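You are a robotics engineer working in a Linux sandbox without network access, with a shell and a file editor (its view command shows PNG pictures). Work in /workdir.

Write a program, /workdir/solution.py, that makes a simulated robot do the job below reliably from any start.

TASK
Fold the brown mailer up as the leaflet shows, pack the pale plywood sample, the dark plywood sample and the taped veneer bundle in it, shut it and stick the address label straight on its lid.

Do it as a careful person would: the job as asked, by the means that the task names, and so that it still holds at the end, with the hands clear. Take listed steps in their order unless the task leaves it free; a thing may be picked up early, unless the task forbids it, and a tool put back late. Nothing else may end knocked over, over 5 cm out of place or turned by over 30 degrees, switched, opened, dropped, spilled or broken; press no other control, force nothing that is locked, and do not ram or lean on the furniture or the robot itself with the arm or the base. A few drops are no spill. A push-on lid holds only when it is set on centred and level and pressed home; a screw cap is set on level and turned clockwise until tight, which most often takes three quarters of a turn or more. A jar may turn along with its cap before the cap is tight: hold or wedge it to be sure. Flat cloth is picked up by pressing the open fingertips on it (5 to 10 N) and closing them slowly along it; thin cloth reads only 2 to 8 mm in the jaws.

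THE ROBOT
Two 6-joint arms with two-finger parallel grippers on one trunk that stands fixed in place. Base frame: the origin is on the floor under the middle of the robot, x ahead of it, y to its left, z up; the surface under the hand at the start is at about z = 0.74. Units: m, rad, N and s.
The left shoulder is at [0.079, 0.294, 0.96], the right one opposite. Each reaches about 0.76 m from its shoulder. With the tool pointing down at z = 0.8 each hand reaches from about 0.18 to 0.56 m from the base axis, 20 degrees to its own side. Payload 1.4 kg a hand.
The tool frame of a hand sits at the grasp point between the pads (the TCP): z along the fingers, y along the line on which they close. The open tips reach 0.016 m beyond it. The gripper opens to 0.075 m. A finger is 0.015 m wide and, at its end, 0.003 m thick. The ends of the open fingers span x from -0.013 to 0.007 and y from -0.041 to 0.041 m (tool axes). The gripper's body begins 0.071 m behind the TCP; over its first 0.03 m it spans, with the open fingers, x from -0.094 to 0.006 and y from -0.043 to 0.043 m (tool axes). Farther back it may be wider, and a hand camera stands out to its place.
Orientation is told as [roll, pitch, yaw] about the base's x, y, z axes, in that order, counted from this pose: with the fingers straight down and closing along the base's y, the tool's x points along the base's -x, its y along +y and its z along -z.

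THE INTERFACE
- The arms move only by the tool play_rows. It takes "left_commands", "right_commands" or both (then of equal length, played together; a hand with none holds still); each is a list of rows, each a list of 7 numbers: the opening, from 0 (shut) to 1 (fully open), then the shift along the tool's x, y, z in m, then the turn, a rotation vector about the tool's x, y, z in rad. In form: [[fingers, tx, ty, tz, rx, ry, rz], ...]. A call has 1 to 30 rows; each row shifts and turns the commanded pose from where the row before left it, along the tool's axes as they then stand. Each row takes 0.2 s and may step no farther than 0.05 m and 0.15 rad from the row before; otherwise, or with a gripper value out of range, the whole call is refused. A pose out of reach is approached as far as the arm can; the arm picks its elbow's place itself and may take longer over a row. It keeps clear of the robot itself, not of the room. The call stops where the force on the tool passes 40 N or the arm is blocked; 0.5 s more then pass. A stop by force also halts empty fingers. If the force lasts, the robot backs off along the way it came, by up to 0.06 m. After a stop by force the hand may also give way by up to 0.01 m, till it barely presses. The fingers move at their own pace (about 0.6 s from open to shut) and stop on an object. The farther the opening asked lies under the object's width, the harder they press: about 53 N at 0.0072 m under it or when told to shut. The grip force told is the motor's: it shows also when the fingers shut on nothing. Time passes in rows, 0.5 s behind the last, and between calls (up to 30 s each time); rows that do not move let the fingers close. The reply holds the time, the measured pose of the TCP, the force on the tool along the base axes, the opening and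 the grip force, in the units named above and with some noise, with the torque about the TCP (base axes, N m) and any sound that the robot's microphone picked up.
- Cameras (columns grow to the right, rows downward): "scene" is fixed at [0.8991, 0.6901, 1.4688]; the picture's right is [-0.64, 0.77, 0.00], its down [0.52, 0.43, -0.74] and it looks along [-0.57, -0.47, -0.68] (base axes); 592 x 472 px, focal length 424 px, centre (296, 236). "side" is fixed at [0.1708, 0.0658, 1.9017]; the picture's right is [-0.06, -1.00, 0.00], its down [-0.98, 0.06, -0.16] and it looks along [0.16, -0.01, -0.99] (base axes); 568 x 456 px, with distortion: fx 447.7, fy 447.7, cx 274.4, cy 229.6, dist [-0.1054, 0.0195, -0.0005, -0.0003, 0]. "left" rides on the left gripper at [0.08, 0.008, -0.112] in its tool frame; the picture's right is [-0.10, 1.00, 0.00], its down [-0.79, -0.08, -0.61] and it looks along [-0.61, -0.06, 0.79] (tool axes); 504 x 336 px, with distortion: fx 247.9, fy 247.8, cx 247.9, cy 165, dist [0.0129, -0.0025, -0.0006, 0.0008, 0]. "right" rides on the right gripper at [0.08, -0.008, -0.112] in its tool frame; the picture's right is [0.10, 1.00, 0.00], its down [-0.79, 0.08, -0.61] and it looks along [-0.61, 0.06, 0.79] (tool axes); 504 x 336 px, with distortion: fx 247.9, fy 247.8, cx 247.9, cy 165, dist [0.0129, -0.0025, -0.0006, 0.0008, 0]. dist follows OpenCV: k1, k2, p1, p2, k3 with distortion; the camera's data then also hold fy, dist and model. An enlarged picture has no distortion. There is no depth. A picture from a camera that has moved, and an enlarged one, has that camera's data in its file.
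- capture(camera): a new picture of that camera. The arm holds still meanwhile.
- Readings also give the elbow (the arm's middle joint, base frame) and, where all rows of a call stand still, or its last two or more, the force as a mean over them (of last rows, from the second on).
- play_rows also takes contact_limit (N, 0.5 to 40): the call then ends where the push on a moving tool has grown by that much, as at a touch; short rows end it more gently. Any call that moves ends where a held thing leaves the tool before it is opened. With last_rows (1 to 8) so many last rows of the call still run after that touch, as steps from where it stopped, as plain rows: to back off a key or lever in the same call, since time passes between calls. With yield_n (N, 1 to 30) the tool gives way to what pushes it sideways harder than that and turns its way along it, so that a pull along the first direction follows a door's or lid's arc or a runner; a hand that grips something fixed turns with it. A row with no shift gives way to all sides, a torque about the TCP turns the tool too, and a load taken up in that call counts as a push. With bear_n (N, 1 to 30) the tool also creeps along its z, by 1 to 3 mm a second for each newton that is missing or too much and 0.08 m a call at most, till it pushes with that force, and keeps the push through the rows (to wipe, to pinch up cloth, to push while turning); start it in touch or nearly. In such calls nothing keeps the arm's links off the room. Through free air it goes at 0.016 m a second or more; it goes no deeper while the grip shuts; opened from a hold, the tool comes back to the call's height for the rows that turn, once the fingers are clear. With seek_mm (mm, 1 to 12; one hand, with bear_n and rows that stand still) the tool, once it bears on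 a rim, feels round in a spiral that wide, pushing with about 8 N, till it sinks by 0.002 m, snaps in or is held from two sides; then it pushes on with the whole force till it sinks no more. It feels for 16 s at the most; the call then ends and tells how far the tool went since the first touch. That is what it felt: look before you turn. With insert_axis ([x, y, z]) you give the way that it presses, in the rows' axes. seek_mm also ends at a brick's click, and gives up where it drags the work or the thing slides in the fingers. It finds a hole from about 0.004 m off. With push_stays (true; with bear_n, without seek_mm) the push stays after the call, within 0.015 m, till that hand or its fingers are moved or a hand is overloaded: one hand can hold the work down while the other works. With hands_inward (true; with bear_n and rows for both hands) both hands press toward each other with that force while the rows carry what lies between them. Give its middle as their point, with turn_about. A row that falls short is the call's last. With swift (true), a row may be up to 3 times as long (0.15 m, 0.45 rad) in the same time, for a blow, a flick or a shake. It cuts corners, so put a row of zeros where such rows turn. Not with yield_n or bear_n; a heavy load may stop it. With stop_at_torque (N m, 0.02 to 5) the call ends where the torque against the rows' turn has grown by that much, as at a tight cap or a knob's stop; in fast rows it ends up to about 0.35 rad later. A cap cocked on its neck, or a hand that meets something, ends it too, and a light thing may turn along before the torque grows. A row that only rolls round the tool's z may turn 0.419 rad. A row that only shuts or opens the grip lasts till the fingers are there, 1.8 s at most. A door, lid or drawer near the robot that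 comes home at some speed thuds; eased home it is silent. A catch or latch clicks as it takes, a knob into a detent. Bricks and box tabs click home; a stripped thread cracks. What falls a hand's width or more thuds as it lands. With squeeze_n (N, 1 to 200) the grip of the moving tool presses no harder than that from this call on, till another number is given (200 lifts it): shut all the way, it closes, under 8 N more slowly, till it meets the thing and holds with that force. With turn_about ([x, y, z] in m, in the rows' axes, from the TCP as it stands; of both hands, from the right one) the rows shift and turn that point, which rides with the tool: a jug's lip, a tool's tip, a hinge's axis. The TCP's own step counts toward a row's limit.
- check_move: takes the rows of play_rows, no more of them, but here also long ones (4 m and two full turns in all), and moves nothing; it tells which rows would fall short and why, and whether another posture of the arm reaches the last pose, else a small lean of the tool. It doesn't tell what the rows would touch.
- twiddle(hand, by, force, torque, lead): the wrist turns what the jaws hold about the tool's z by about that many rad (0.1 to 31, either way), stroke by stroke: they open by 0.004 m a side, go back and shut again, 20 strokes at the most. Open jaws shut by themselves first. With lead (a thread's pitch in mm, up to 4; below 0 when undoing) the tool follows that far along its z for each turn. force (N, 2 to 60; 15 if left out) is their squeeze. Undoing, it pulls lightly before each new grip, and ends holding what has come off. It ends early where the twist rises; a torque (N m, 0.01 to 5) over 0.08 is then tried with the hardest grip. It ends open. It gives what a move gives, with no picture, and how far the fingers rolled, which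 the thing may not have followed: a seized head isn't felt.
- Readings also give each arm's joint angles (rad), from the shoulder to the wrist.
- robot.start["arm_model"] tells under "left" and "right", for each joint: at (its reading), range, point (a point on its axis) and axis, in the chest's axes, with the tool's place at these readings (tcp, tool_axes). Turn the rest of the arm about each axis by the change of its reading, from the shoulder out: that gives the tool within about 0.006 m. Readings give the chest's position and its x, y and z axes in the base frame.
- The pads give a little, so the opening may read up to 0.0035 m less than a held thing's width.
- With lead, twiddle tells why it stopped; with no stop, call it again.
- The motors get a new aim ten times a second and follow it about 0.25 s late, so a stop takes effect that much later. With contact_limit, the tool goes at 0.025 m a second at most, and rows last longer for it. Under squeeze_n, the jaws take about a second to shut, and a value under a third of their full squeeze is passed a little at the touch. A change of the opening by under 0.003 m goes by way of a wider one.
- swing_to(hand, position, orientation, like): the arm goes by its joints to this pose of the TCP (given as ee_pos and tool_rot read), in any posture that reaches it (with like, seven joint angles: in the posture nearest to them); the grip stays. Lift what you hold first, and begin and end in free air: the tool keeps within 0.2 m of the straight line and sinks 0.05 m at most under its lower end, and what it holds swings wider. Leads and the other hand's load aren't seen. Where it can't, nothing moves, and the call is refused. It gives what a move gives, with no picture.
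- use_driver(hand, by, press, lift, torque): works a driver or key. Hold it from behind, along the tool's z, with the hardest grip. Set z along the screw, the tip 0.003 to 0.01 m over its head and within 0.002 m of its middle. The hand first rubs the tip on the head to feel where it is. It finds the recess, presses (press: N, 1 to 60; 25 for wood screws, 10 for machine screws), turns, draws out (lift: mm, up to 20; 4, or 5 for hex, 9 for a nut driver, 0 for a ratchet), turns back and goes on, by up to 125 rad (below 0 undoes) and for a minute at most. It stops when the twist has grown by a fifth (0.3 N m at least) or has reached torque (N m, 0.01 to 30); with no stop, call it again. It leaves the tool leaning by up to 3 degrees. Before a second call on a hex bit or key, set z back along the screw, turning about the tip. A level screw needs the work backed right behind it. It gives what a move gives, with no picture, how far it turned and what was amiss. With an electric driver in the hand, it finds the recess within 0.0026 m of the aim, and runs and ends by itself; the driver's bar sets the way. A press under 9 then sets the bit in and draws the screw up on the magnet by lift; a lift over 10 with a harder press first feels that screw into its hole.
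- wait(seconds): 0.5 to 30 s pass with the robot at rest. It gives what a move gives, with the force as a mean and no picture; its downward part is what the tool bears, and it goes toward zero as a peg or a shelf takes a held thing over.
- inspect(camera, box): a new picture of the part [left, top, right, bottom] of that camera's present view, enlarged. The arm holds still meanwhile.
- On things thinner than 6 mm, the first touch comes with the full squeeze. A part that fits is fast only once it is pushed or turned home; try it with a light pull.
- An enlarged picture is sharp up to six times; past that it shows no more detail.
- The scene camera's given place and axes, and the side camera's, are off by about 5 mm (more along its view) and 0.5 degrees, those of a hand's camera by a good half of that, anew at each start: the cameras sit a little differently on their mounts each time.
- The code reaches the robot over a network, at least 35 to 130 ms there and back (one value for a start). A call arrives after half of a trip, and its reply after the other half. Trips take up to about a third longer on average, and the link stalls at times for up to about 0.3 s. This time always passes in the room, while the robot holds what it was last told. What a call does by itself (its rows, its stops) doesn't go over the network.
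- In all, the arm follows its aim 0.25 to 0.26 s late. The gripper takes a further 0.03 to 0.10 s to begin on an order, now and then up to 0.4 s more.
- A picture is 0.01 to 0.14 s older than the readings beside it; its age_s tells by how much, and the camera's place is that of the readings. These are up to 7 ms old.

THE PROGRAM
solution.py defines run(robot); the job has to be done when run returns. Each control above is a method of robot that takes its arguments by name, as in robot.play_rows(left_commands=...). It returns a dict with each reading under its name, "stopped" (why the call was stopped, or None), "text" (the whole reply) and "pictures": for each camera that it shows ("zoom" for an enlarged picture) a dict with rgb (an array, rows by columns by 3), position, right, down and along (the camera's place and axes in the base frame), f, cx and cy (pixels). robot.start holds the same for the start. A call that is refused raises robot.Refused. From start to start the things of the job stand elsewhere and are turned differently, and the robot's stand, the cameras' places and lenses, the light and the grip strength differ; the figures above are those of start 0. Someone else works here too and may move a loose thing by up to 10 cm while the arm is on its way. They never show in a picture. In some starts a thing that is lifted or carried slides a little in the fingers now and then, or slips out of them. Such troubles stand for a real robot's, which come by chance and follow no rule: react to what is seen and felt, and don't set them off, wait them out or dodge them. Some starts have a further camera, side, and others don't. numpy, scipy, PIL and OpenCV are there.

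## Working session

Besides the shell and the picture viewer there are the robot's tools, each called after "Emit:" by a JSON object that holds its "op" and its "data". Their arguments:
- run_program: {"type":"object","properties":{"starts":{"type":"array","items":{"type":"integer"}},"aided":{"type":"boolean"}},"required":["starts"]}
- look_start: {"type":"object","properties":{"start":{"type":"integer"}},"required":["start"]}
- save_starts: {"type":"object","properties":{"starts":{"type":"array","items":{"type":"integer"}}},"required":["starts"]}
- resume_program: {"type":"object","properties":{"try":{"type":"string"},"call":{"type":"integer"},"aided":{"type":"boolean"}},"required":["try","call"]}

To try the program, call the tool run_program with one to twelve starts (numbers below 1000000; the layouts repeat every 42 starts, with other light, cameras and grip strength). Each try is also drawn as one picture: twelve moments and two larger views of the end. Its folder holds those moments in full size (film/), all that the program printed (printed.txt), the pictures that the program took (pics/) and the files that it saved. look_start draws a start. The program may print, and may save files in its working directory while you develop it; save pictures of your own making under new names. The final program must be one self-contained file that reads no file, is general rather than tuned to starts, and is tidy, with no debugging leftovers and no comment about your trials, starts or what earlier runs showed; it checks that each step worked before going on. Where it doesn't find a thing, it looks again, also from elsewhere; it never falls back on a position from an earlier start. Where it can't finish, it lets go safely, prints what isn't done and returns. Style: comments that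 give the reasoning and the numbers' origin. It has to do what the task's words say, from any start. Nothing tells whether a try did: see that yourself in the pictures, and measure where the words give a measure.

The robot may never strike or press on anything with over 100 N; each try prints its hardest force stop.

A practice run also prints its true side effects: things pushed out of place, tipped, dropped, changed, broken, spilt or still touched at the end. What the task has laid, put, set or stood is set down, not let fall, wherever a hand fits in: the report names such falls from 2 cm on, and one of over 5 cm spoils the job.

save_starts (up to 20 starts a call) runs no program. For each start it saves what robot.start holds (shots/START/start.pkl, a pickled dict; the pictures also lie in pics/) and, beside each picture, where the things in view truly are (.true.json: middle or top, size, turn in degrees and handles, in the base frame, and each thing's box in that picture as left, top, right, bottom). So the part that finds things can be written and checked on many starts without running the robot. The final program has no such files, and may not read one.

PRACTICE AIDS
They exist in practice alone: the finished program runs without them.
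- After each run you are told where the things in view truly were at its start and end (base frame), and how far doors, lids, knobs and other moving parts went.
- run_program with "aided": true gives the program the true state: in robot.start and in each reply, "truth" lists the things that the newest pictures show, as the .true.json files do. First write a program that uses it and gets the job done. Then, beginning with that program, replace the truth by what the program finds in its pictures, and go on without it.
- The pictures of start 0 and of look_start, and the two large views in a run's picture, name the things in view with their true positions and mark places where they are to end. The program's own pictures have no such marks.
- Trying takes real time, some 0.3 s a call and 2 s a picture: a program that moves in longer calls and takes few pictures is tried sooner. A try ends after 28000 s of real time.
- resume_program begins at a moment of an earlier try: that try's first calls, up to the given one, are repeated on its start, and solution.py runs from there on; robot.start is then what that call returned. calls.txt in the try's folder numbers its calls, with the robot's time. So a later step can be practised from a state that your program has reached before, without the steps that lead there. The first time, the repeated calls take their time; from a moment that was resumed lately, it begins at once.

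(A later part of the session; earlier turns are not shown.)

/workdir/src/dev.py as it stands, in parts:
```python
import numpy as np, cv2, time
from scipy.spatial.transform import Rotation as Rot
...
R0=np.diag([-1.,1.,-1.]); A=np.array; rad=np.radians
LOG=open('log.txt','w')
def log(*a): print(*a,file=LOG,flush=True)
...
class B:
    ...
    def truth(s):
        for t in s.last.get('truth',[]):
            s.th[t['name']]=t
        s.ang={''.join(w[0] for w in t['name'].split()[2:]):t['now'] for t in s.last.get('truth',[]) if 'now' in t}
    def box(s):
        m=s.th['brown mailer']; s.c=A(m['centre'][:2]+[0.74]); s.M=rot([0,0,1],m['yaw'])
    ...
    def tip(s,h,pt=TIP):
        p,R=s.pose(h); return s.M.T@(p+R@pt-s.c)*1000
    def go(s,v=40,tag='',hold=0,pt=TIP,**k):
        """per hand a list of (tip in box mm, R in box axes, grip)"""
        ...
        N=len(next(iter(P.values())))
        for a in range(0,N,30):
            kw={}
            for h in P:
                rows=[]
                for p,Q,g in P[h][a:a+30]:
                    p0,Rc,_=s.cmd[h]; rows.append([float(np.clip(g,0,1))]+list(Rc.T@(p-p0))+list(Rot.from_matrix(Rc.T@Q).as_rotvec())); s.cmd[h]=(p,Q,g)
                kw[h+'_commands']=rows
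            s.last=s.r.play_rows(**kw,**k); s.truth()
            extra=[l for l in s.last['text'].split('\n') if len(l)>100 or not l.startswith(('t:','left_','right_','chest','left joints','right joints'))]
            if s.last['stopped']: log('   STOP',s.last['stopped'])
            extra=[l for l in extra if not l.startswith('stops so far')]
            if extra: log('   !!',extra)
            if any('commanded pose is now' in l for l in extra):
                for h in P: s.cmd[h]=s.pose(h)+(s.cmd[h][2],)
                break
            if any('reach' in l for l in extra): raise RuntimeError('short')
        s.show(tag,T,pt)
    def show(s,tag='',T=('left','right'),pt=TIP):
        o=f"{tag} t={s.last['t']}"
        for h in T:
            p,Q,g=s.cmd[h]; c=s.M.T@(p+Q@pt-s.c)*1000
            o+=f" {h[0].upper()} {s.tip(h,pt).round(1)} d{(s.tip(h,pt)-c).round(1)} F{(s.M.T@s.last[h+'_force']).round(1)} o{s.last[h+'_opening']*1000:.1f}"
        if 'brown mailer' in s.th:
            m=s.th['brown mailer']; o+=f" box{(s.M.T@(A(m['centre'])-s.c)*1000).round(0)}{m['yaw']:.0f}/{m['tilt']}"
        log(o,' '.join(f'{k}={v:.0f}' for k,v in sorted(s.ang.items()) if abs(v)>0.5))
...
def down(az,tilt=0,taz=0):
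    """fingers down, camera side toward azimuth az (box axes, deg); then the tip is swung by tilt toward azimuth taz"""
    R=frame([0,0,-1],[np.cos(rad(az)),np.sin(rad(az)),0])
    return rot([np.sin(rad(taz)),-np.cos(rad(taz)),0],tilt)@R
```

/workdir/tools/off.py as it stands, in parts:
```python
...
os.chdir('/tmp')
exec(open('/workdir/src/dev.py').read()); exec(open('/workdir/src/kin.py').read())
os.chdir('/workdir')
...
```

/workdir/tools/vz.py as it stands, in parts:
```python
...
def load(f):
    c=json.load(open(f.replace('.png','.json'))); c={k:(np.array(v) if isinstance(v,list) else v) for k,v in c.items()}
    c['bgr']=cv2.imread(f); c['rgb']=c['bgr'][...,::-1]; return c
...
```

View /workdir/start0/pics/000_scene.png

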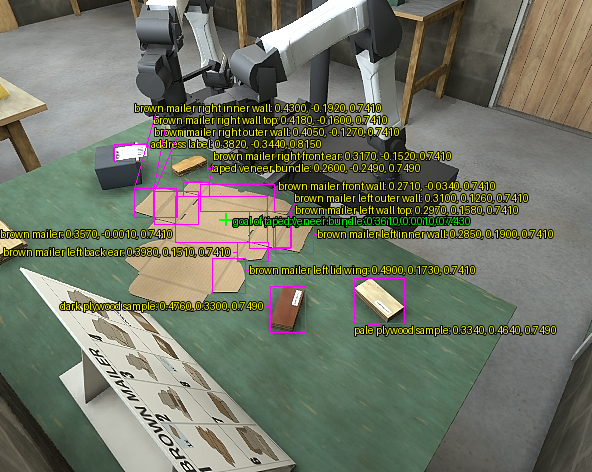

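View /workdir/view/leaf.png

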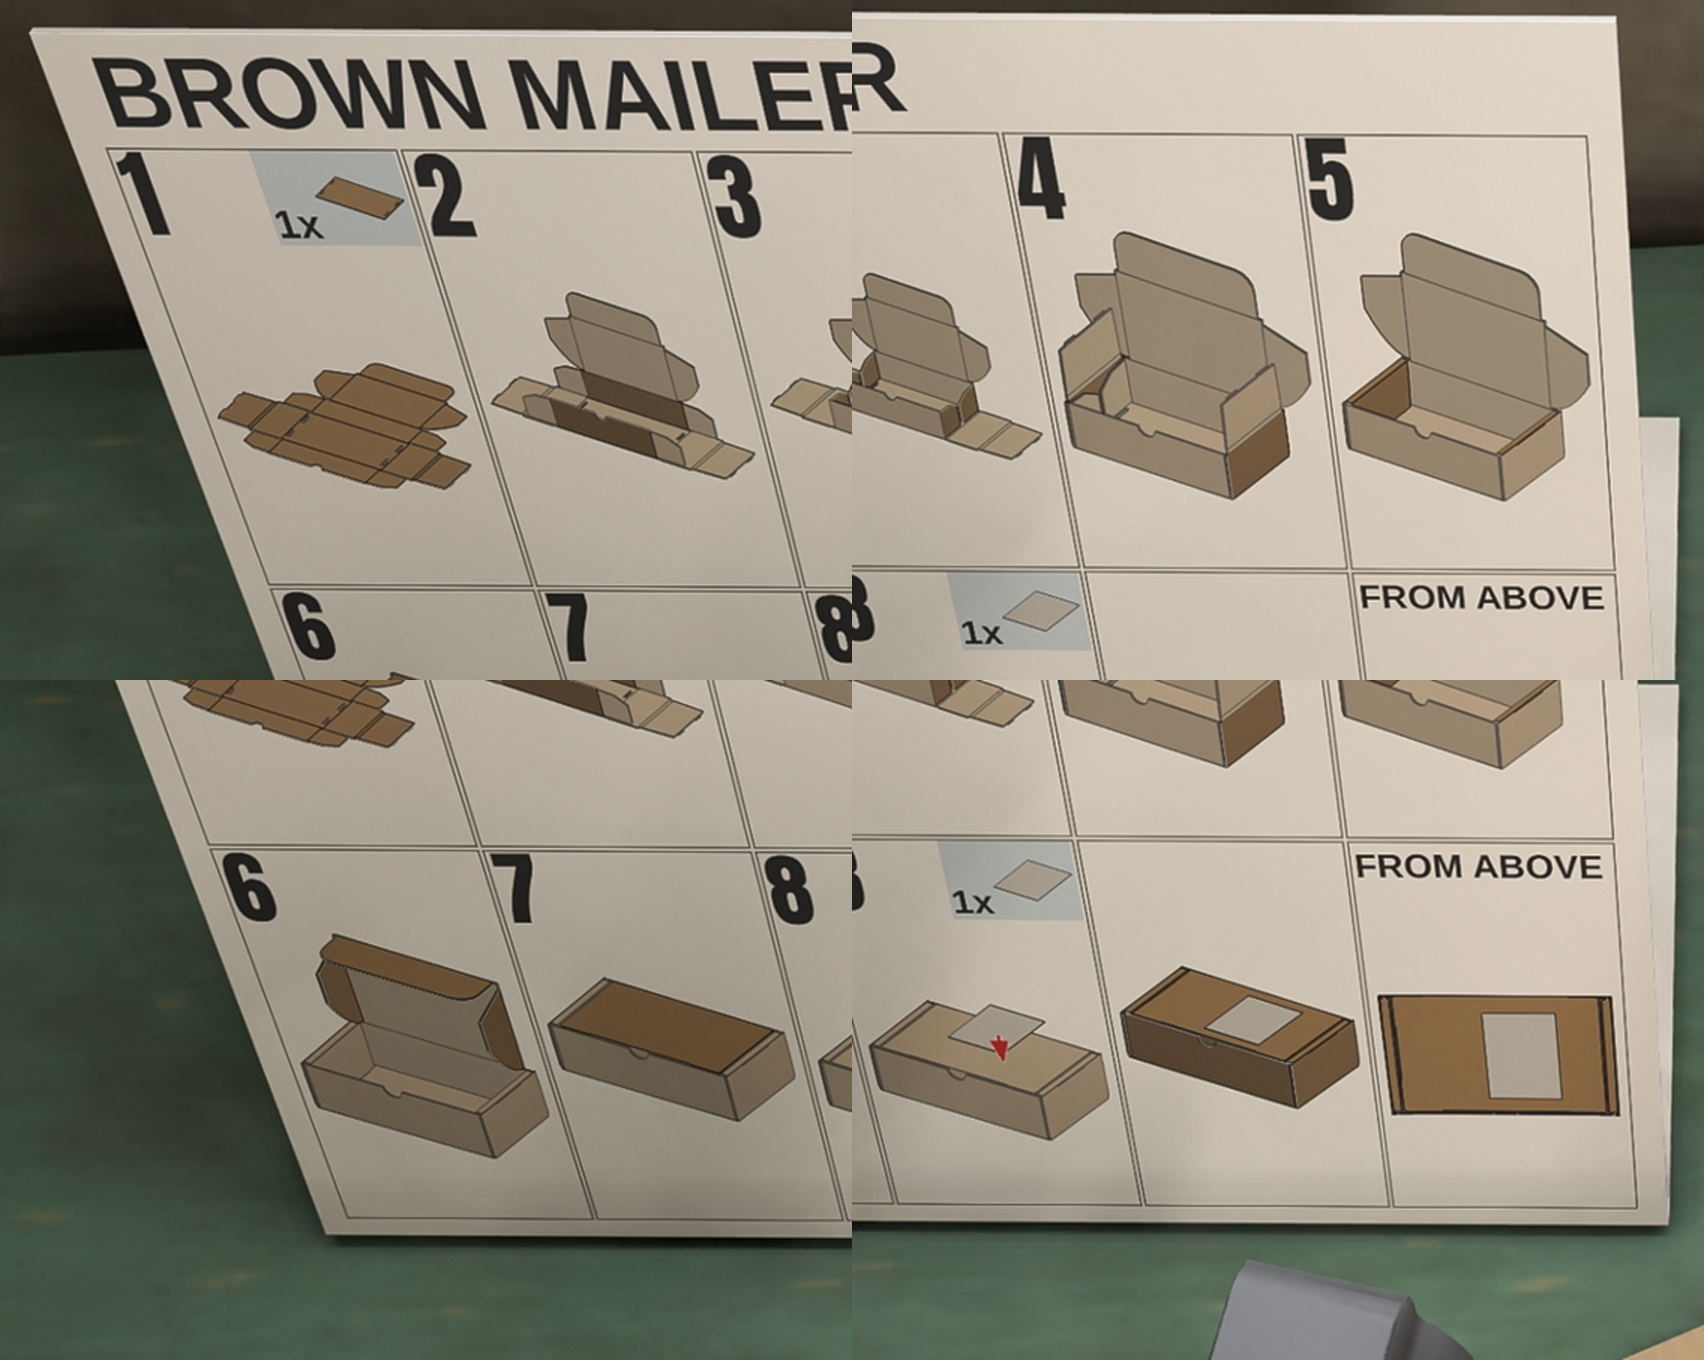

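View /workdir/view/rect.png

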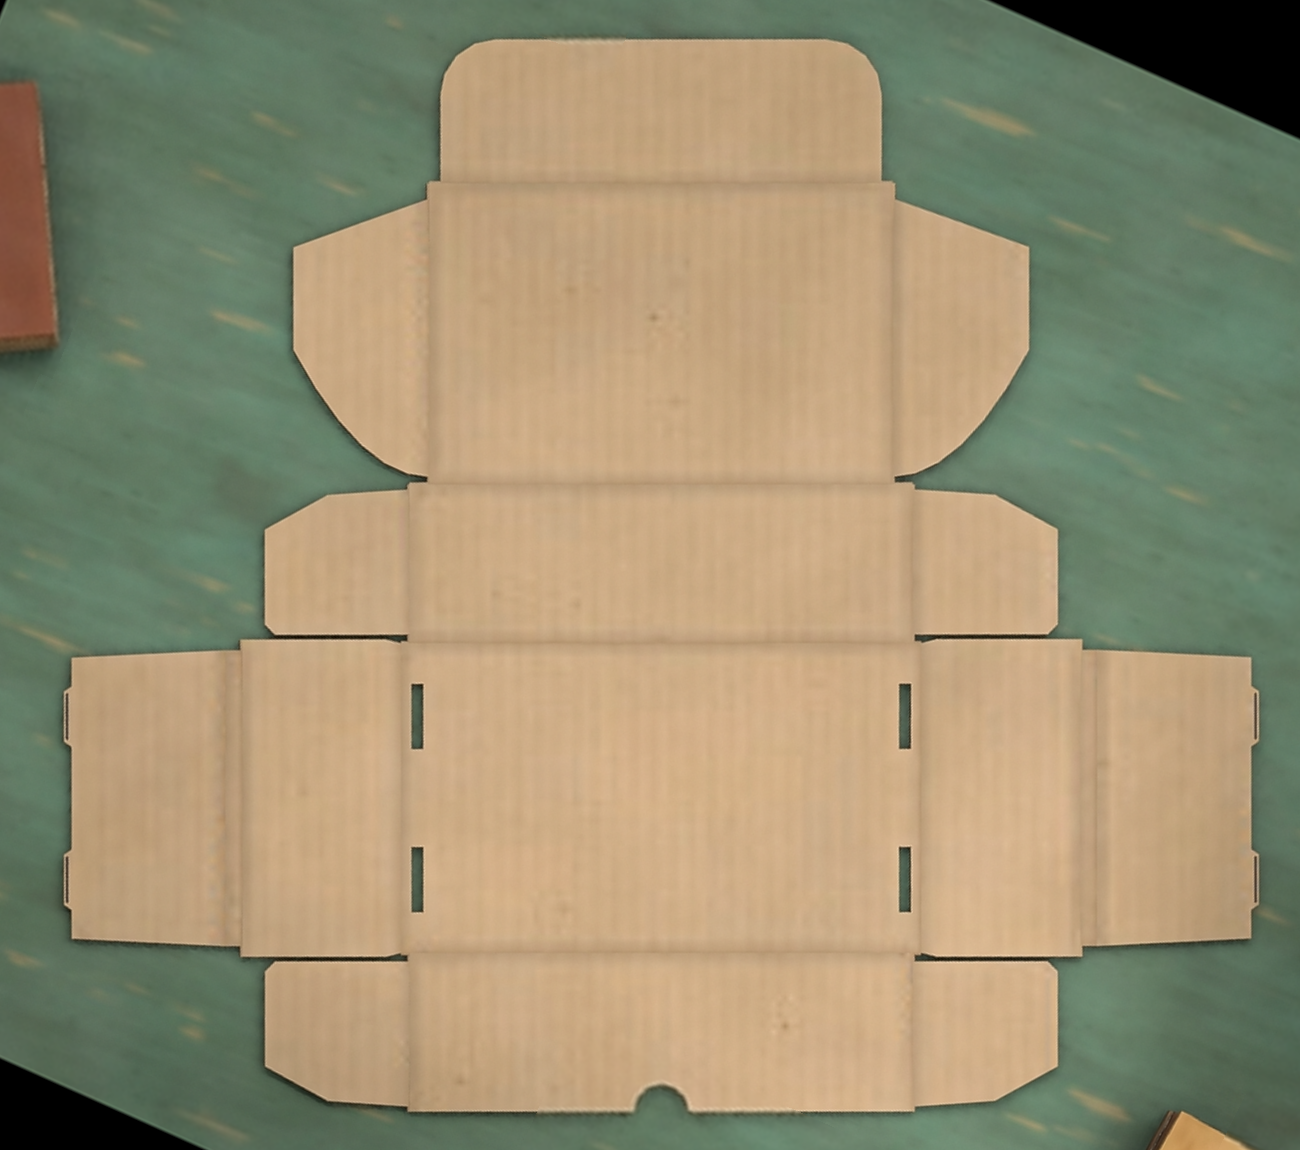

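View /workdir/view/side_a.png

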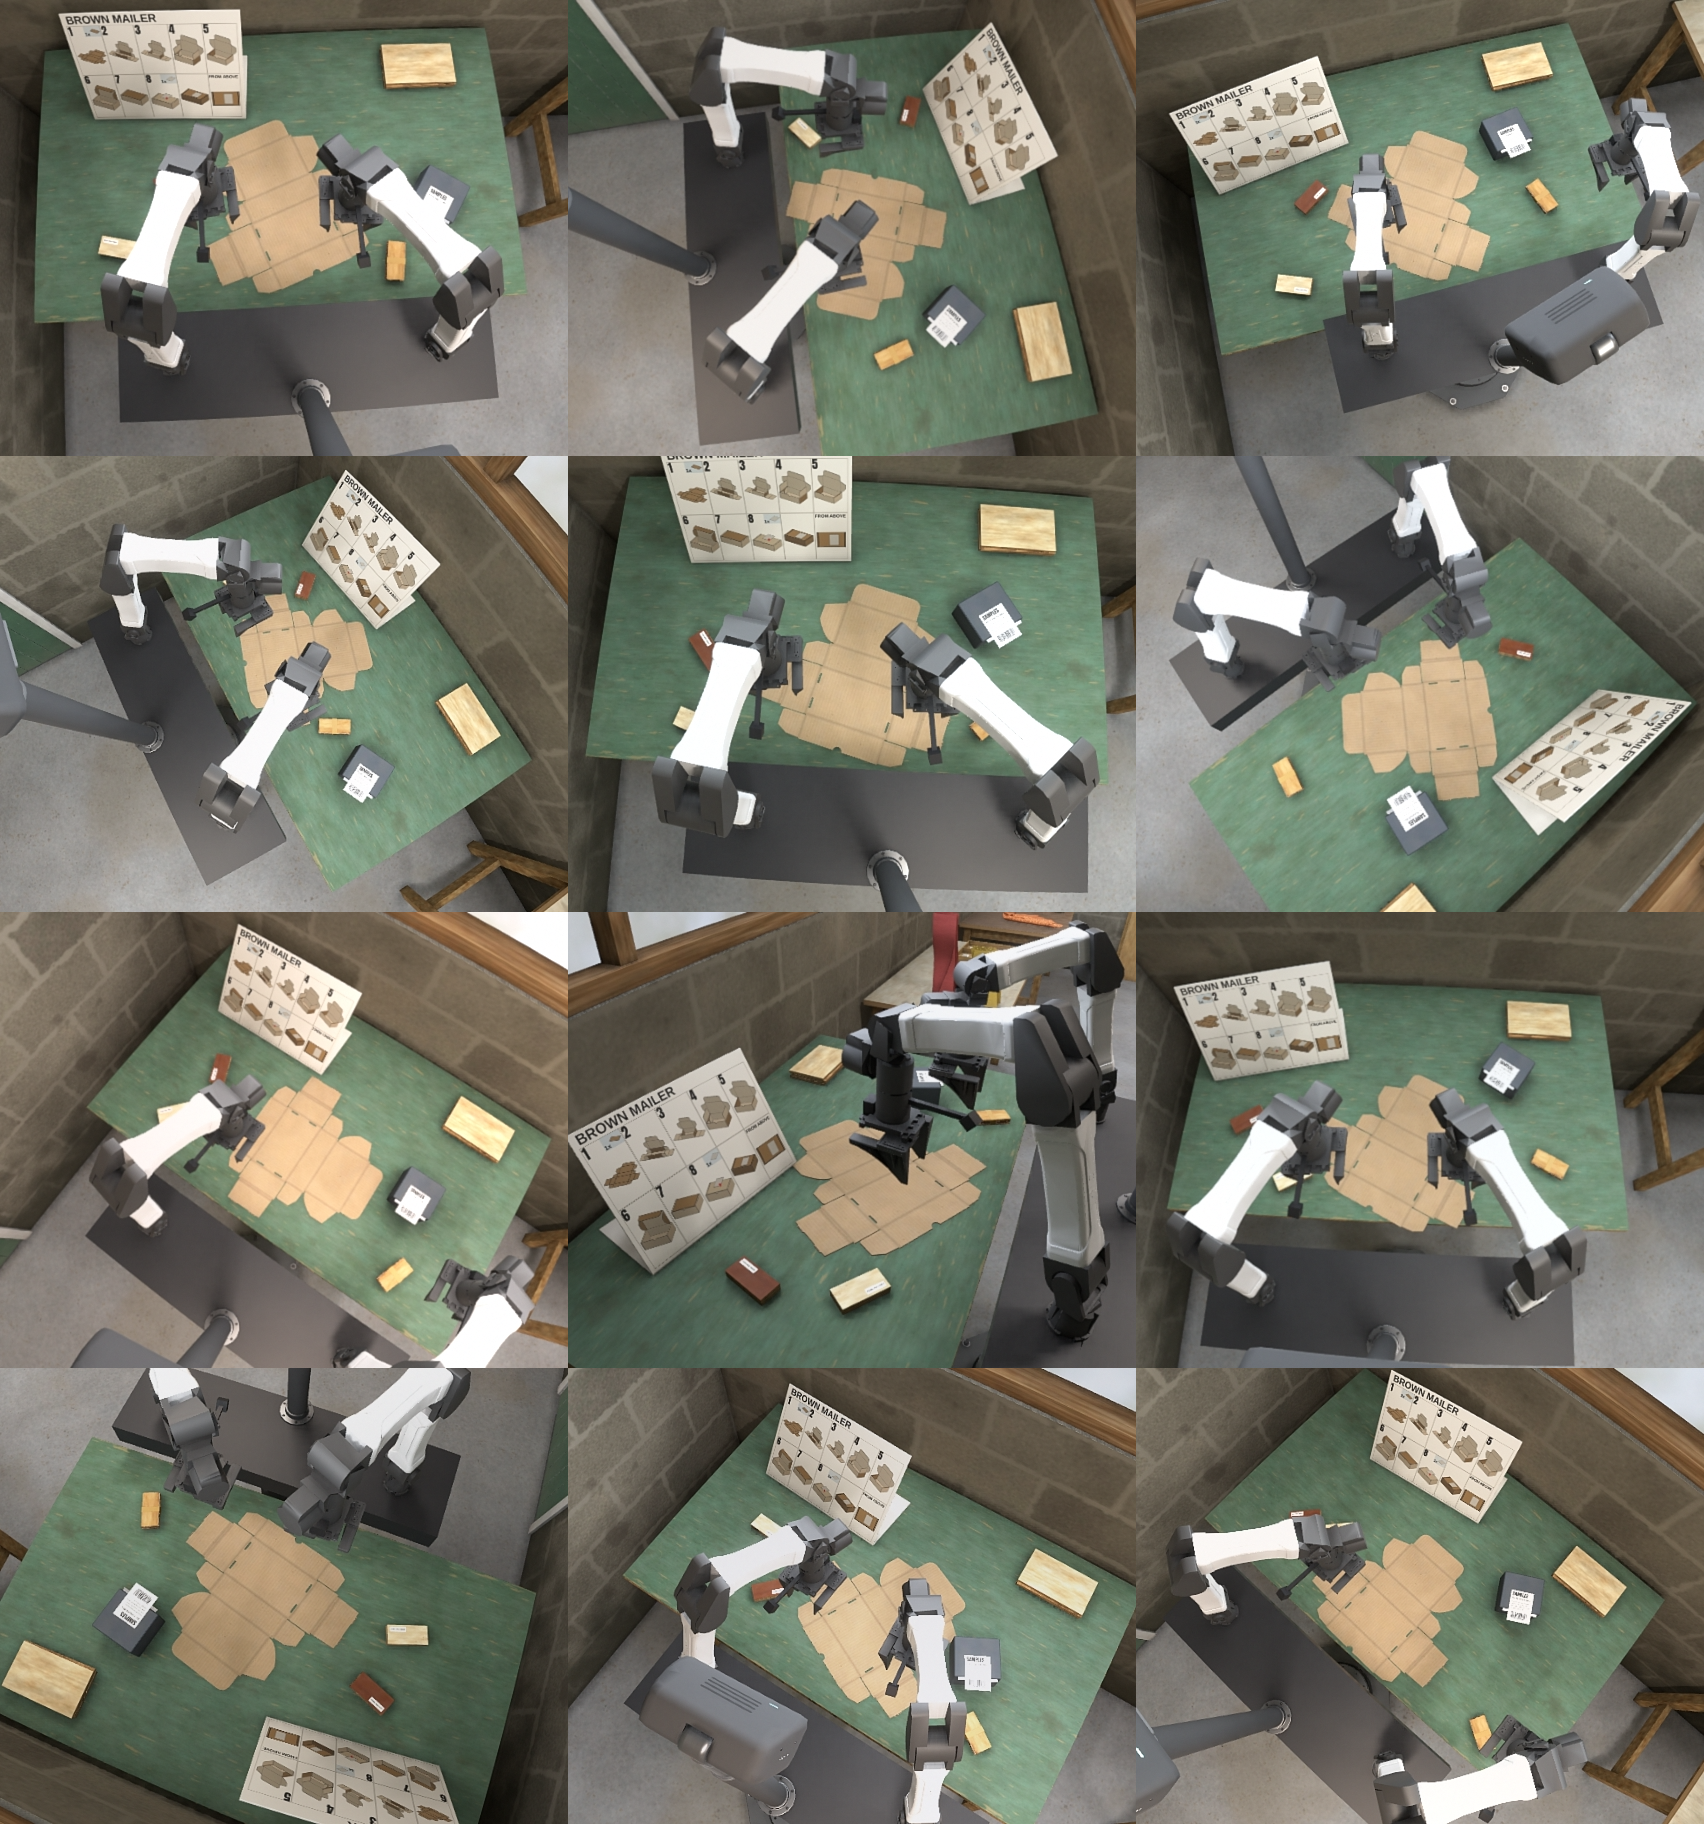

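```bash
cd /workdir; for r in 012 013 014; do echo == $r; cut -c1-220 runs/${r}*/log.txt | head -48; done; ls runs/013*/ ; cat shots/41/pics/000_side.true.json | head -c 3000
```

```text
== 012
above t=3.2 L [-70.5  -1.4 102.5] d[-0.5 -1.4  2.5] F[0.2 0.2 0.2] o0.0 R [  58.8 -139.5  124.2] d[-1.2  0.5  4.2] F[-0.5  0.1  0. ] o0.0 box[0. 0. 1.]-88/0 
hold t=5.7 L [-59.6  -6.    7.3] d[ 0.4  4.  29.3] F[-4.1 -3.8 11.7] o0.0 box[0. 0. 1.]-88/0 
A 15 [-0.003  0.     0.016]
above t=6.9 R [  56.3 -137.    29.5] d[-3.7  1.   4.5] F[ 0.7 -1.5  0.7] o0.0 box[0. 0. 1.]-88/0 
touch t=8.5 R [  56.6 -137.3    2. ] d[-3.4  0.7  5. ] F[-0.4 -1.4  4.8] o0.0 box[0. 0. 1.]-88/0 
y-125 t=10.1 R [  58.3 -129.9    2.7] d[-1.7 -4.9  2.8] F[ 1.7 -1.5  1.4] o0.0 box[0. 0. 1.]-88/0 
y-113.0 t=11.5 R [  59.4 -124.8    1.9] d[ -0.6 -11.8   1.9] F[ 0.2 -4.2  3.5] o0.0 box[0. 0. 1.]-88/0 
y-101 t=12.8 R [  60.  -123.1    1.5] d[  0.  -22.1   1.5] F[ 0.5 -5.7  5.3] o0.0 box[0. 1. 1.]-88/0 
z3 t=13.9 R [  62.6 -116.8    2.6] d[  2.6 -15.8  -2.3] F[ 0.7 -2.1  0.6] o0.0 box[2. 6. 2.]-87/0 
z8 t=14.9 R [  61.7 -114.2    3.7] d[  1.7 -13.2  -6.3] F[ 0.2 -2.  -0.1] o0.0 box[2. 8. 1.]-86/0 
z14 t=15.9 R [  63.5 -112.4    6.3] d[  3.5 -11.4  -9.7] F[-0.5  0.1 -0.6] o0.0 box[2. 8. 1.]-86/0 
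z22 t=17.1 R [  59.9 -106.4   16.6] d[-0.1 -5.4 -7.4] F[ 0.3  0.7 -0.4] o0.0 box[2. 8. 1.]-86/0 
D 15 [-0.003  0.022  0.016]
above t=17.9 R [  58.8 -136.9   21.6] d[-1.2  1.1 -3.4] F[-2.4  2.4 -0.9] o44.7 box[2. 8. 1.]-86/0 
touch t=19.5 R [  57.1 -135.8    2.1] d[-2.9  2.2  5.1] F[-0.4 -2.   4.2] o44.7 box[2. 8. 1.]-86/0 
y-125 t=21.1 R [  59.8 -128.1    2.4] d[-0.2 -3.1  2.2] F[ 1.1 -1.  -0.3] o44.7 box[2. 8. 1.]-86/0 
y-113.0 t=22.4 R [  60.  -116.9    2.1] d[-0.  -3.9  1.9] F[ 1.2 -0.7  0.9] o44.7 box[2. 8. 1.]-86/0 
y-101 t=23.8 R [  60.6 -110.9    1.9] d[ 0.6 -9.9  1.7] F[ 1.  -2.9  1.8] o44.8 box[3. 9. 1.]-86/0 
z3 t=24.9 R [  60.5 -110.8    2.9] d[ 0.5 -9.8 -2.3] F[ 0.5 -2.8 -0.6] o44.8 box[ 3. 10.  1.]-86/0 
z8 t=25.8 R [  61.  -110.8    4. ] d[ 1.  -9.8 -6.1] F[-0.2 -1.4 -0.3] o44.8 box[ 3. 10.  1.]-86/0 
z14 t=26.8 R [  61.6 -107.4    8.9] d[ 1.6 -6.4 -7.3] F[-0.7 -0.5 -1. ] o44.7 box[ 3. 10.  1.]-86/0 
z22 t=28.0 R [  60.3 -105.7   17.2] d[ 0.3 -4.7 -7. ] F[-0.2 -0.2 -0.8] o44.7 box[ 3. 10.  1.]-86/0 
D 30 [-0.003  0.022  0.016]
above t=29.2 R [  60.  -138.4   21.3] d[ 0.  -0.4 -3.7] F[-0.1  0.3 -0.9] o44.7 box[ 3. 10.  1.]-86/0 
touch t=30.7 R [  57.4 -136.     3.8] d[-2.6  2.   6.8] F[ 0.5 -1.4  4.8] o44.7 box[ 3. 10.  1.]-86/0 
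y-125 t=32.3 R [  60.  -125.9    5.7] d[ 0.  -0.9  4. ] F[ 0.9 -2.1  0.8] o44.7 box[ 3. 10.  1.]-86/0 
y-116.0 t=33.5 R [  61.9 -118.1    3.6] d[ 1.9 -2.1  1.9] F[ 2.  -1.9  1.8] o44.7 box[ 3. 10.  1.]-86/0 
y-107 t=34.7 R [  61.3 -110.8    3.7] d[ 1.3 -3.8  1.9] F[ 1.9 -2.3  2.1] o44.8 box[ 3. 10.  1.]-85/0 
z3 t=35.7 R [  61.4 -110.8    4.2] d[ 1.4 -3.8 -2.6] F[-0.8 -0.6 -0.3] o44.8 box[ 3. 10.  1.]-85/0 
z8 t=36.7 R [  62.7 -110.6    5.7] d[ 2.7 -3.6 -6.1] F[-0.8  0.7 -1.5] o44.7 box[ 3. 10.  1.]-85/0 
z14 t=37.6 R [  62.2 -110.1   11.5] d[ 2.2 -3.1 -6.2] F[-1.  -0.2 -2.6] o44.7 box[ 3. 10.  1.]-85/0 
z22 t=38.8 R [  62.2 -110.    20.2] d[ 2.2 -3.  -5.5] F[-0.6 -0.1 -1.9] o44.7 box[ 3. 10.  1.]-85/0 
== 013
above t=3.0 L [ -2.   27.  101.5] d[-2.  -3.   1.5] F[-1.6 -2.9  0.1] o0.0 R [  38.9 -139.2  123.5] d[-1.1  0.8  3.5] F[-0.2 -0.2  0. ] o0.0 box[0. 0. 1.]-88/0 
hold t=5.8 L [55.6 48.9 13.9] d[10.6 18.9 43.9] F[-5.  -4.2  8.7] o0.0 box[14. 13.  1.]-88/0 
D 20 [-0.003  0.015  0.016]
above t=6.9 R [  36.6 -134.5   28.7] d[-3.4 -0.5  3.7] F[ 0.6 -0.4  1.4] o30.6 box[14. 13.  1.]-88/0 
touch t=8.5 R [  35.6 -133.8    3.3] d[-4.4  0.2  6.3] F[-0.2 -1.5  5.7] o30.6 box[14. 13.  1.]-88/0 
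y-125 t=9.9 R [  38.5 -126.1    5. ] d[-1.5 -1.1  3.7] F[ 1.1 -2.1  1.8] o30.6 box[14. 13.  1.]-88/0 
y-102.5 t=12.1 R [  39.6 -108.3    3.1] d[-0.4 -5.8  1.8] F[ 0.5 -2.   2.2] o30.6 box[16. 14.  1.]-88/0 
y-80 t=14.2 R [  39.8 -108.1    3.1] d[ -0.2 -28.1   1.8] F[ 1.2 -2.9  1.9] o30.5 box[16. 14.  1.]-88/0 
z3 t=15.3 R [  39.8 -108.1    3.1] d[ -0.2 -28.1  -3.2] F[ 1.3 -1.7  2. ] o30.5 box[16. 14.  1.]-88/0 
z8 t=16.3 R [  39.8 -108.     3.1] d[ -0.2 -28.   -8.2] F[ 0.5 -2.5  2.5] o30.5 box[16. 14.  1.]-88/0 
z14 t=17.2 R [  39.8 -108.     3.1] d[ -0.2 -28.  -14.2] F[ 1.8 -2.6  2.4] o30.5 box[16. 14.  1.]-88/0 
z20 t=18.2 R [  39.8 -107.9    3.1] d[ -0.2 -27.9 -20.2] F[ 0.7 -2.5  2.3] o30.5 box[16. 14.  1.]-88/0 
z28 t=19.4 R [  39.8 -107.9    3.1] d[ -0.2 -27.9 -28.2] F[ 1.2 -3.3  1.8] o30.5 box[16. 15.  1.]-88/0 
D 35 [-0.003  0.015  0.016]
above t=20.4 R [  31.9 -140.     5. ] d[ -8.1  -6.  -20. ] F[-1.1  2.5  1.2] o30.5 box[16. 15.  1.]-88/0 
touch t=22.0 R [  32.8 -139.6    2.6] d[-7.2 -5.6  5.6] F[ 1.9 -9.5 20.4] o30.1 box[16. 15.  1.]-88/0 
y-125 t=23.4 R [  33.5 -138.6    2.9] d[ -6.5 -13.6   2.3] F[  0.6 -12.7  20. ] o30.2 box[16. 15.  1.]-88/0 
y-105.0 t=25.4 R [  34.6 -137.     2.7] d[ -5.4 -32.    2.1] F[ -0.6 -21.3  28.6] o30.3 box[17. 15.  1.]-88/0 
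   !! ['stopped in row 3 (right hand): the force on the tool passed its limit at 41 N (the readings are from after the stop); the commanded pose is now the measured one']
y-85 t=26.4 R [  40.3 -137.1    6.2] d[0. 0. 0.] F[-0.2 -0.4  0.9] o30.7 box[17. 15.  2.]-88/0 
   !! ['stopped in row 11 (right hand): the force on the tool passed its limit at 40 N (the readings are from after the stop); the commanded pose is now the measured one']
z3 t=29.1 R [  36.8 -126.8    5.6] d[0. 0. 0.] F[ 0.2  1.5 -2.1] o30.5 box[17. 15.  2.]-88/0 
z8 t=32.7 R [ 38.9 -88.9  12. ] d[-1.1 -3.9  1.4] F[ 0.9 -0.4 -0.8] o30.5 box[17. 15.  2.]-88/0 
z14 t=33.7 R [ 42.3 -90.9  11.3] d[ 2.3 -5.9 -5.3] F[-0.9  0.1 -1.3] o30.5 box[17. 15.  2.]-88/0 
z20 t=34.7 R [ 42.2 -90.6  17.8] d[ 2.2 -5.6 -4.8] F[ 0.3 -0.3 -1.8] o30.5 box[17. 15.  2.]-88/0 
z28 t=35.8 R [ 42.4 -90.7  23.9] d[ 2.4 -5.7 -6.7] F[-0.5 -0.4 -1.5] o30.5 box[17. 15.  2.]-88/0 
A 25 [-0.003  0.     0.016]
above t=36.9 R [  41.4 -134.6   22.7] d[ 1.4 -0.6 -2.3] F[-2.5  2.1 -1.9] o0.0 box[17. 15.  2.]-88/0 
touch t=38.5 R [  39.5 -134.4    3.3] d[-0.5 -0.4  6.3] F[ 1.  -0.4  4.6] o0.0 box[17. 15.  2.]-88/0 
y-125 t=39.8 R [  40.9 -130.     3.9] d[ 0.9 -5.   2.6] F[ 0.5 -1.2  0.5] o0.0 box[17. 15.  2.]-88/0 
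y-102.5 t=42.0 R [  40.6 -111.5    3.5] d[ 0.6 -9.   2.2] F[ 2.2 -3.   3.3] o0.0 box[17. 15.  2.]-88/0 
y-80 t=44.2 R [ 39.5 -96.3   3.1] d[ -0.5 -16.3   1.8] F[ 1.  -5.9  5.1] o0.0 box[16. 28.  2.]-87/0 
z3 t=45.2 R [ 39.4 -96.1   3.5] d[ -0.6 -16.1  -2.8] F[ 0.1 -4.5  1.8] o0.0 box[16. 28.  2.]-87/0 
z8 t=46.2 R [ 40.8 -92.1   4.6] d[  0.8 -12.1  -6.8] F[-0.  -0.6  0.1] o0.0 box[17. 32.  2.]-87/0 
z14 t=47.2 R [ 40.7 -90.2   7.9] d[  0.7 -10.2  -9.4] F[ 0.3 -0.9 -1.1] o0.0 box[17. 33.  2.]-86/0 
z20 t=48.1 R [ 39.6 -88.6  14.8] d[-0.4 -8.6 -8.5] F[-0.6  0.7 -1.5] o0.0 box[17. 33.  2.]-86/0 
z28 t=49.3 R [ 39.7 -88.   22.2] d[-0.3 -8.  -9.1] F[-0.8  1.6 -2.2] o0.0 box[17. 33.  2.]-86/0 
== 014
above t=3.0 L [-199.3  -51.2  201.2] d[ 0.7 -1.2  1.2] F[-1.4 -3.9 -1.5] o0.0 R [ 41.4 -93.9 122.7] d[ 1.4 -0.9  2.7] F[ 2.1 -3.5 -1.3] o75.2 box[0. 0. 1.]-88/0 
tilt 2 [ 0.    -0.999 -0.035]
above t=4.2 R [ 37.2 -90.7  30.8] d[-2.8  2.3  5.8] F[ 0.2 -0.2  0.9] o75.2 box[0. 0. 1.]-88/0 
touch t=6.0 R [ 37.5 -91.    2.3] d[-2.5  2.  12.3] F[ 1.9 -3.   4.4] o75.1 box[0. 0. 1.]-88/0 
[0.01, -0.09, 0.02] [-0.038, -0.014, 1.604]
close t=8.1 R [ 37.7 -89.8   2.2] d[-2.3  3.2 12.2] F[-0.4 -0.6  6.8] o65.1 box[-1.  2.  2.]-88/0 
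[0.06, 0.09, -0.01] [-0.047, -0.009, 1.602] 2.9
close t=10.0 R [ 37.4 -89.7   2.2] d[-2.6  3.3 12.2] F[-0.1  0.7  6.2] o60.3 box[-1.  4.  2.]-88/0 
[0.02, -0.07, 0.0] [-0.047, -0.005, 1.604] 3.2
t5 t=11.6 R [ 38.1 -55.4   3. ] d[-1.9  3.6 15. ] F[-0.4 -2.5  5.6] o60.1 box[-1.  4.  2.]-88/0 
[0.02, -0.15, -0.02] [0.031, 0.007, 1.604] 0.0
t10 t=12.8 R [ 38.6 -56.1   2.7] d[-1.4  2.9 14.7] F[ 1.9 -3.4  5.6] o59.8 box[-1.  4.  2.]-88/0 
[0.02, -0.13, 0.01] [0.117, 0.006, 1.602] 0.1
t15 t=14.1 R [ 38.7 -57.1   2.2] d[-1.3  1.9 14.2] F[ 1.2 -3.2  5.3] o59.4 box[-1.  4.  2.]-88/0 
[-0.01, -0.15, 0.03] [0.211, 0.001, 1.607] 0.2
t20 t=14.9 R [ 39.3 -58.    1.5] d[-0.7  1.  13.5] F[ 1.7 -3.4  4.4] o59.4 box[-1.  4.  2.]-88/0 
[0.0, -0.1, 0.04] [0.302, 0.007, 1.606] 0.0
 t=16.7 R [ 42.  -62.5  23.2] d[ 2.  -3.5 -6.8] F[-1.4  2.3 -1.3] o75.1 box[-1.  4.  2.]-88/0 
tilt 6 [ 0.    -0.995 -0.105]
above t=18.0 R [ 40.9 -94.2  21.2] d[ 0.9 -1.2 -3.8] F[-2.3  4.  -1.4] o75.1 box[0. 0. 2.]-88/0 
touch t=19.8 R [ 37.9 -90.7   5.2] d[-2.1  2.3 15.2] F[ 0.8 -0.3  7.2] o75.1 box[0. 0. 2.]-88/0 
[0.01, 0.31, -0.03] [-0.11, -0.012, 1.609]
close t=22.6 R [ 38.5 -90.1   5. ] d[-1.5  2.9 15. ] F[ 0.2 -1.   6.8] o69.3 box[0. 0. 2.]-88/0 
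[0.06, 0.28, 0.02] [-0.113, -0.009, 1.607] 0.1
close t=23.8 R [ 38.1 -93.2   4.1] d[-1.9 -0.2 14.1] F[ 0.5 -0.7  6.6] o60.2 box[0. 2. 2.]-88/0 
[0.07, 0.27, 0.04] [-0.103, -0.007, 1.609] 0.2
t5 t=25.3 R [ 39.  -57.4   3.5] d[-1.   1.6 15.5] F[ 0.2 -1.3  4.4] o60.1 box[0. 3. 2.]-88/0 
[-0.01, -0.11, 0.01] [-0.037, 0.009, 1.607] 2.0
t10 t=26.6 R [ 39.  -56.9   2.7] d[-1.   2.1 14.7] F[ 1.  -2.1  5.5] o59.4 box[0. 3. 2.]-88/0 fw=1
[-0.03, -0.15, 0.02] [0.047, 0.005, 1.606] 0.1
t15 t=27.4 R [ 39.5 -57.6   2.2] d[-0.5  1.4 14.2] F[ 2.2 -3.6  4.5] o59.4 box[0. 3. 2.]-88/0 fw=1
[-0.03, -0.16, -0.06] [0.134, 0.007, 1.604] 0.2
t20 t=28.1 R [ 39.8 -58.    2.1] d[-0.2  1.  14.1] F[ 2.5 -3.4  2.7] o59.4 box[0. 3. 2.]-88/0 fw=1
[-0.02, -0.09, 0.01] [0.232, 0.005, 1.601] 0.1
 t=30.0 R [ 42.2 -63.   23. ] d[ 2.2 -4.  -7. ] F[-0.2 -0.1  0.2] o74.9 box[0. 3. 2.]-88/0 
tilt -2 [ 0.    -0.999  0.035]
above t=31.2 R [ 41.8 -94.7  21.9] d[ 1.8 -1.7 -3.1] F[-2.1  2.9 -0.7] o74.9 box[0. 0. 2.]-88/0 
touch t=33.1 R [ 37.6 -90.    4.5] d[-2.4  3.  14.5] F[ 1.5 -0.7  5. ] o74.8 box[0. 0. 1.]-88/0 
[0.05, -0.14, 0.0] [0.024, -0.014, 1.606]
close t=35.8 R [ 37.2 -86.9   4.1] d[-2.8  6.1 14.1] F[-0.  -0.3  3.7] o65.5 box[-0. -1.  2.]-88/0 
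[0.02, -0.09, -0.03] [0.01, -0.012, 1.607] 0.0
close t=36.9 R [ 36.7 -85.5   3.7] d[-3.3  7.5 13.7] F[1.  0.6 3.2] o60.1 box[-0. -2.  2.]-88/0 
[0.02, -0.07, 0.02] [0.004, -0.012, 1.608] 0.3
t5 t=38.3 R [ 38.1 -51.4   2.7] d[-1.9  7.6 14.7] F[ 1.2 -0.5  2.9] o57.9 box[-0. -2.  1.]-88/0 
[-0.05, -0.12, -0.01] [0.08, 0.0, 1.606] 0.0
t10 t=39.1 R [ 38.3 -52.1   2.3] d[-1.7  6.9 14.3] F[ 2.2 -2.8  4.7] o57.9 box[-0. -2.  1.]-88/0 
[-0.02, -0.12, -0.01] [0.171, 0.004, 1.606] 0.0
t15 t=39.8 R [ 38.9 -52.4   2.4] d[-1.1  6.6 14.4] F[ 1.3 -2.1  2.8] o57.9 box[-0. -2.  1.]-88/0 
calls.txt
film
film.png
log.txt
pics
printed.txt
solution.py
{"time_s": 0.0, "things": [{"name": "brown mailer", "centre": [0.462, -0.021, 0.741], "size": [0.206, 0.123, 0.003], "yaw": -88.0, "tilt": 0, "foot_top_z": [0.74, 0.743], "box": [195, 203, 277, 265]}, {"name": "pale plywood sample", "centre": [0.571, 0.234, 0.749], "size": [0.1, 0.048, 0.018], "yaw": 124.0, "tilt": 0, "foot_top_z": [0.74, 0.758], "box": [315, 223, 349, 261]}, {"name": "brown mailer inside", "top": [0.466, -0.02, 0.743], "size": [0.162, 0.096], "yaw": -88.0}, {"name": "dark plywood sample", "centre": [0.401, 0.331, 0.749], "size": [0.1, 0.048, 0.018], "yaw": 1.0, "tilt": 0, "foot_top_z": [0.74, 0.758], "box": [330, 159, 358, 196]}, {"name": "taped veneer bundle", "centre": [0.371, -0.337, 0.749], "size": [0.101, 0.048, 0.018], "yaw": 48.0, "tilt": 0, "foot_top_z": [0.74, 0.758], "box": [102, 222, 141, 250]}, {"name": "address label", "centre": [0.66, -0.33, 0.815], "size": [0.066, 0.09, 0.0], "yaw": -74.0, "tilt": 0, "foot_top_z": [0.814, 0.816], "box": [124, 311, 163, 354]}, {"name": "brown mailer left front ear", "centre": [0.367, 0.104, 0.741], "handles": [[0.37, 0.126, 0.741]], "moves": "turns", "axis": [1.0, 0.03, 0.0], "pivot":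 [0.365, 0.077, 0.741], "now": -0.0, "shut_open": [90.0, 0.0], "box": [255, 181, 280, 202]}, {"name": "brown mailer front wall", "centre": [0.369, -0.023, 0.741], "moves": "turns", "axis": [-0.03, 1.0, 0.0], "pivot": [0.4, -0.022, 0.741], "now": 0.0, "shut_open": [90.0, 0.0], "box": [189, 183, 261, 224]}, {"name": "brown mailer left outer wall", "centre": [0.458, 0.114, 0.741], "moves": "turns", "axis": [1.0, 0.03, 0.0], "pivot": [0.459, 0.083, 0.741], "now": 0.0, "shut_open": [90.0, 0.0], "box": [263, 195, 298, 241]}, {"name": "brown mailer left wall top", "centre": [0.457, 0.149, 0.741], "moves": "turns", "axis": [1.0, 0.03, 0.0], "pivot": [0.457, 0.146, 0.741], "now": 0.0, "shut_open": [90.0, 0.0], "box": [283, 196, 299, 233]}, {"name": "brown mailer left inner wall", "centre": [0.456, 0.184, 0.741], "handles": [[0.455, 0.207, 0.741]], "moves": "turns", "axis": [1.0, 0.03, 0.0], "pivot": [0.457, 0.153, 0.741], "now": 0.0, "shut_open": [90.0, 0.0], "box": [286, 189, 319, 232]}, {"name": "brown mailer right front ear", "centre": [0.374, -0.15, 0.741], "handles": [[0.378, -0.172, 0.741]], "moves": "turns", "axis": [-1.0, -0.03, 0.0], "pivot": [0.371, -0.123, 0.741], "now": -0.0, "shut_open": [90.0, 0.0], "box": [173, 206, 195, 230]}, {"name": "brown mailer left back ear", "centre": [0.55, 0.109, 0.741], "handles": [[0.545, 0.131, 0.741]], "moves": "turns", "axis": [1.0, 0.03, 0.0], "pivot": [0.553, 0.082, 0.741], "now": 0.0, "shut_open": [90.0, 0.0], "box": [276, 237, 300, 261]}, {"name": "brown mailer right outer wall", "centre": [0.466, -0.155, 0.741], "moves": "turns", "axis": [-1.0, -0.03, 0.0], "pivot": [0.465, -0.124, 0.741], "now": 0.0, "shut_open": [90.0, 0.0], "box": [173, 225, 208, 273]}, {"name": "brown mailer right wall top", "centre": [0.467, -0.19, 0.741],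 "moves": "turns", "axis": [-1.0,
```

```bash
cd /workdir; head -c 2500 runs/014*/calls.txt; echo; python3 - <<'E'
import pickle
s=pickle.load(open('shots/11/start.pkl','rb'))
print(s['text'][:3000]); print(s.keys()); print(s['arm_model']['right'])
E
```

```text
1 3.0 s play_rows
2 4.2 s play_rows
3 6.0 s play_rows
4 6.0 s capture
5 8.1 s play_rows
6 10.0 s play_rows
7 10.1 s capture
8 11.6 s play_rows
9 12.8 s play_rows
10 14.1 s play_rows
11 14.9 s play_rows
12 15.0 s capture
13 16.7 s play_rows
14 18.0 s play_rows
15 19.8 s play_rows
16 19.8 s capture
17 22.6 s play_rows
18 23.8 s play_rows
19 23.8 s capture
20 25.3 s play_rows
21 26.6 s play_rows
22 27.4 s play_rows
23 28.1 s play_rows
24 28.2 s capture
25 30.0 s play_rows
26 31.2 s play_rows
27 33.1 s play_rows
28 33.1 s capture
29 35.8 s play_rows
30 36.9 s play_rows
31 37.0 s capture
32 38.3 s play_rows
33 39.1 s play_rows
34 39.8 s play_rows
35 40.6 s play_rows
36 40.7 s capture
37 42.5 s play_rows

t: 0.0
left_ee_pos: [0.3098, 0.1244, 0.956]
left_tool_rot: [0.002, -0.004, -0.004]
left_force: [-0.2, 0.9, -0.5]
left_wrist_torque: [-0.01, 0.01, -0.03]
left_opening: 0.0753
left_grasp_force: 0.0
left_joint angles: [0.541, 0.269, 0.0, 1.613, 1.257, 1.574, 0.538]
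left_elbow: [0.1346, 0.2555, 1.2122]
right_ee_pos: [0.2544, -0.4727, 1.006]
right_tool_rot: [-0.009, 0.0, -0.004]
right_force: [0.0, -0.5, -0.1]
right_wrist_torque: [-0.02, -0.04, 0.02]
right_opening: 0.0751
right_grasp_force: 0.1
right_joint angles: [-0.621, 0.084, 0.0, 1.634, 1.419, 1.578, -0.618]
right_elbow: [0.093, -0.3264, 1.2212]
chest position: [0.0001, -0.0001, 0.9602]
chest axes: [[1.0, -0.0004, 0.0], [0.0004, 1.0, 0.0], [0.0, 0.0, 1.0]]
dict_keys(['stopped', 'text', 't', 'left_ee_pos', 'left_tool_rot', 'left_force', 'left_wrist_torque', 'left_opening', 'left_grasp_force', 'left_joint angles', 'left_elbow', 'right_ee_pos', 'right_tool_rot', 'right_force', 'right_wrist_torque', 'right_opening', 'right_grasp_force', 'right_joint angles', 'right_elbow', 'chest position', 'chest axes', 'pictures', 'arm_model'])
{'at': [-0.62221, 0.08465, 0.0, 1.63398, 1.41895, 1.5776, -0.61854], 'range': [[-2.58309, 3.01942], [-1.53589, 2.05949], [0.0, 0.0], [0.03491, 3.05433], [-1.53589, 1.53589], [0.03491, 3.10669], [-2.05949, 2.05949]], 'point': [[0.06, -0.3, -0.0409], [0.0763, -0.3116, 0.0], [0.0763, -0.3116, 0.0], [0.0944, -0.3246, 0.2631], [0.2985, -0.471, 0.2863], [0.3308, -0.4942, 0.2125], [0.2987, -0.4715, 0.177]], 'axis': [[0.0, 0.0, 1.0], [0.5828, 0.8126, 0.0], [0.0, 0.0, 0.0], [0.5828, 0.8126, 0.0], [0.5828, 0.8126, 0.0], [-0.8126, 0.5828, -0.0041], [-0.0007, -0.0079, -1.0]], 'slides': [False, False, False, False, False, False, False], 'tcp': [0.2546, -0.4724, 0.0461], 'tool_axes': [[-1.0, 0.0037, 0.0007], [0.0037, 1.0, -0.0079], [-0.0007, -0.0079, -1.0]]}
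```

```bash
cd /workdir; python3 - <<'E'
s=open('src/dev.py').read()
s=s.replace("import numpy as np, cv2, time","import numpy as np, cv2, time, pickle")
s=s.replace("            s.last=s.r.play_rows(**kw,**k); s.truth()\n","            s.last=s.r.play_rows(**kw,**k); s.truth()\n            pickle.dump((tag,dict(s.cmd),{a:b for a,b in s.last.items() if a!='pictures'}),REC); REC.flush()\n")
s=s.replace("LOG=open('log.txt','w')","LOG=open('log.txt','w'); REC=open('rec.pkl','wb')")
open('src/dev.py','w').write(s)
E
cat > src/x1.py <<'E'
def run(robot):
    b=B(robot); b.box()
    var=0 if b.c[0]<0.345 else 1
    Rr=down(0,6,90) if var==0 else down(0,0,90)
    b.go(right=([60,-136,100],Rr,0),left=([-45,20,100],down(270),1),tag='above')
    b.go(right=([60,-136,20],Rr,0),left=([-45,20,12],down(270),1),tag='above')
    b.go(left=([-45,20,0],down(270),1),v=6,tag='touch')
    b.go(left=([-45,20,0],down(270),1),hold=8,bear_n=18,push_stays=True,tag='hold')
    log(b.last['text'])
    b.box()
    b.go(right=([60,-136,-5],Rr,0),v=6,tag='touch'); z=b.tip('right')[2]
    b.go(right=([60,-136,z-3],Rr,0),v=6,tag='light')
    for y in (-125,-115,-105): b.go(right=([60,y,z-3],Rr,0),v=4,tag=f'y{y}')
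    robot.capture(camera='right')
    for a in (5,10,15,20,30,40,50,60,70,80):
        r=64-18*(1-a/120)
        b.go(right=([60,-61.5-r*np.cos(rad(a)),z+3+64*np.sin(rad(a))-8*np.sin(rad(a))],Rr,0),v=4,tag=f'a{a}')
        if a in(20,50): robot.capture(camera='right')
    robot.capture(camera='right')
    b.show('both')
    b.go(right=([60,-100,100],Rr,0),v=10,tag='off')
    for i in range(3): b.last=robot.wait(seconds=3); b.truth(); b.show()
E
cat src/dev.py src/x1.py > solution.py
```

```text
(no output)
```

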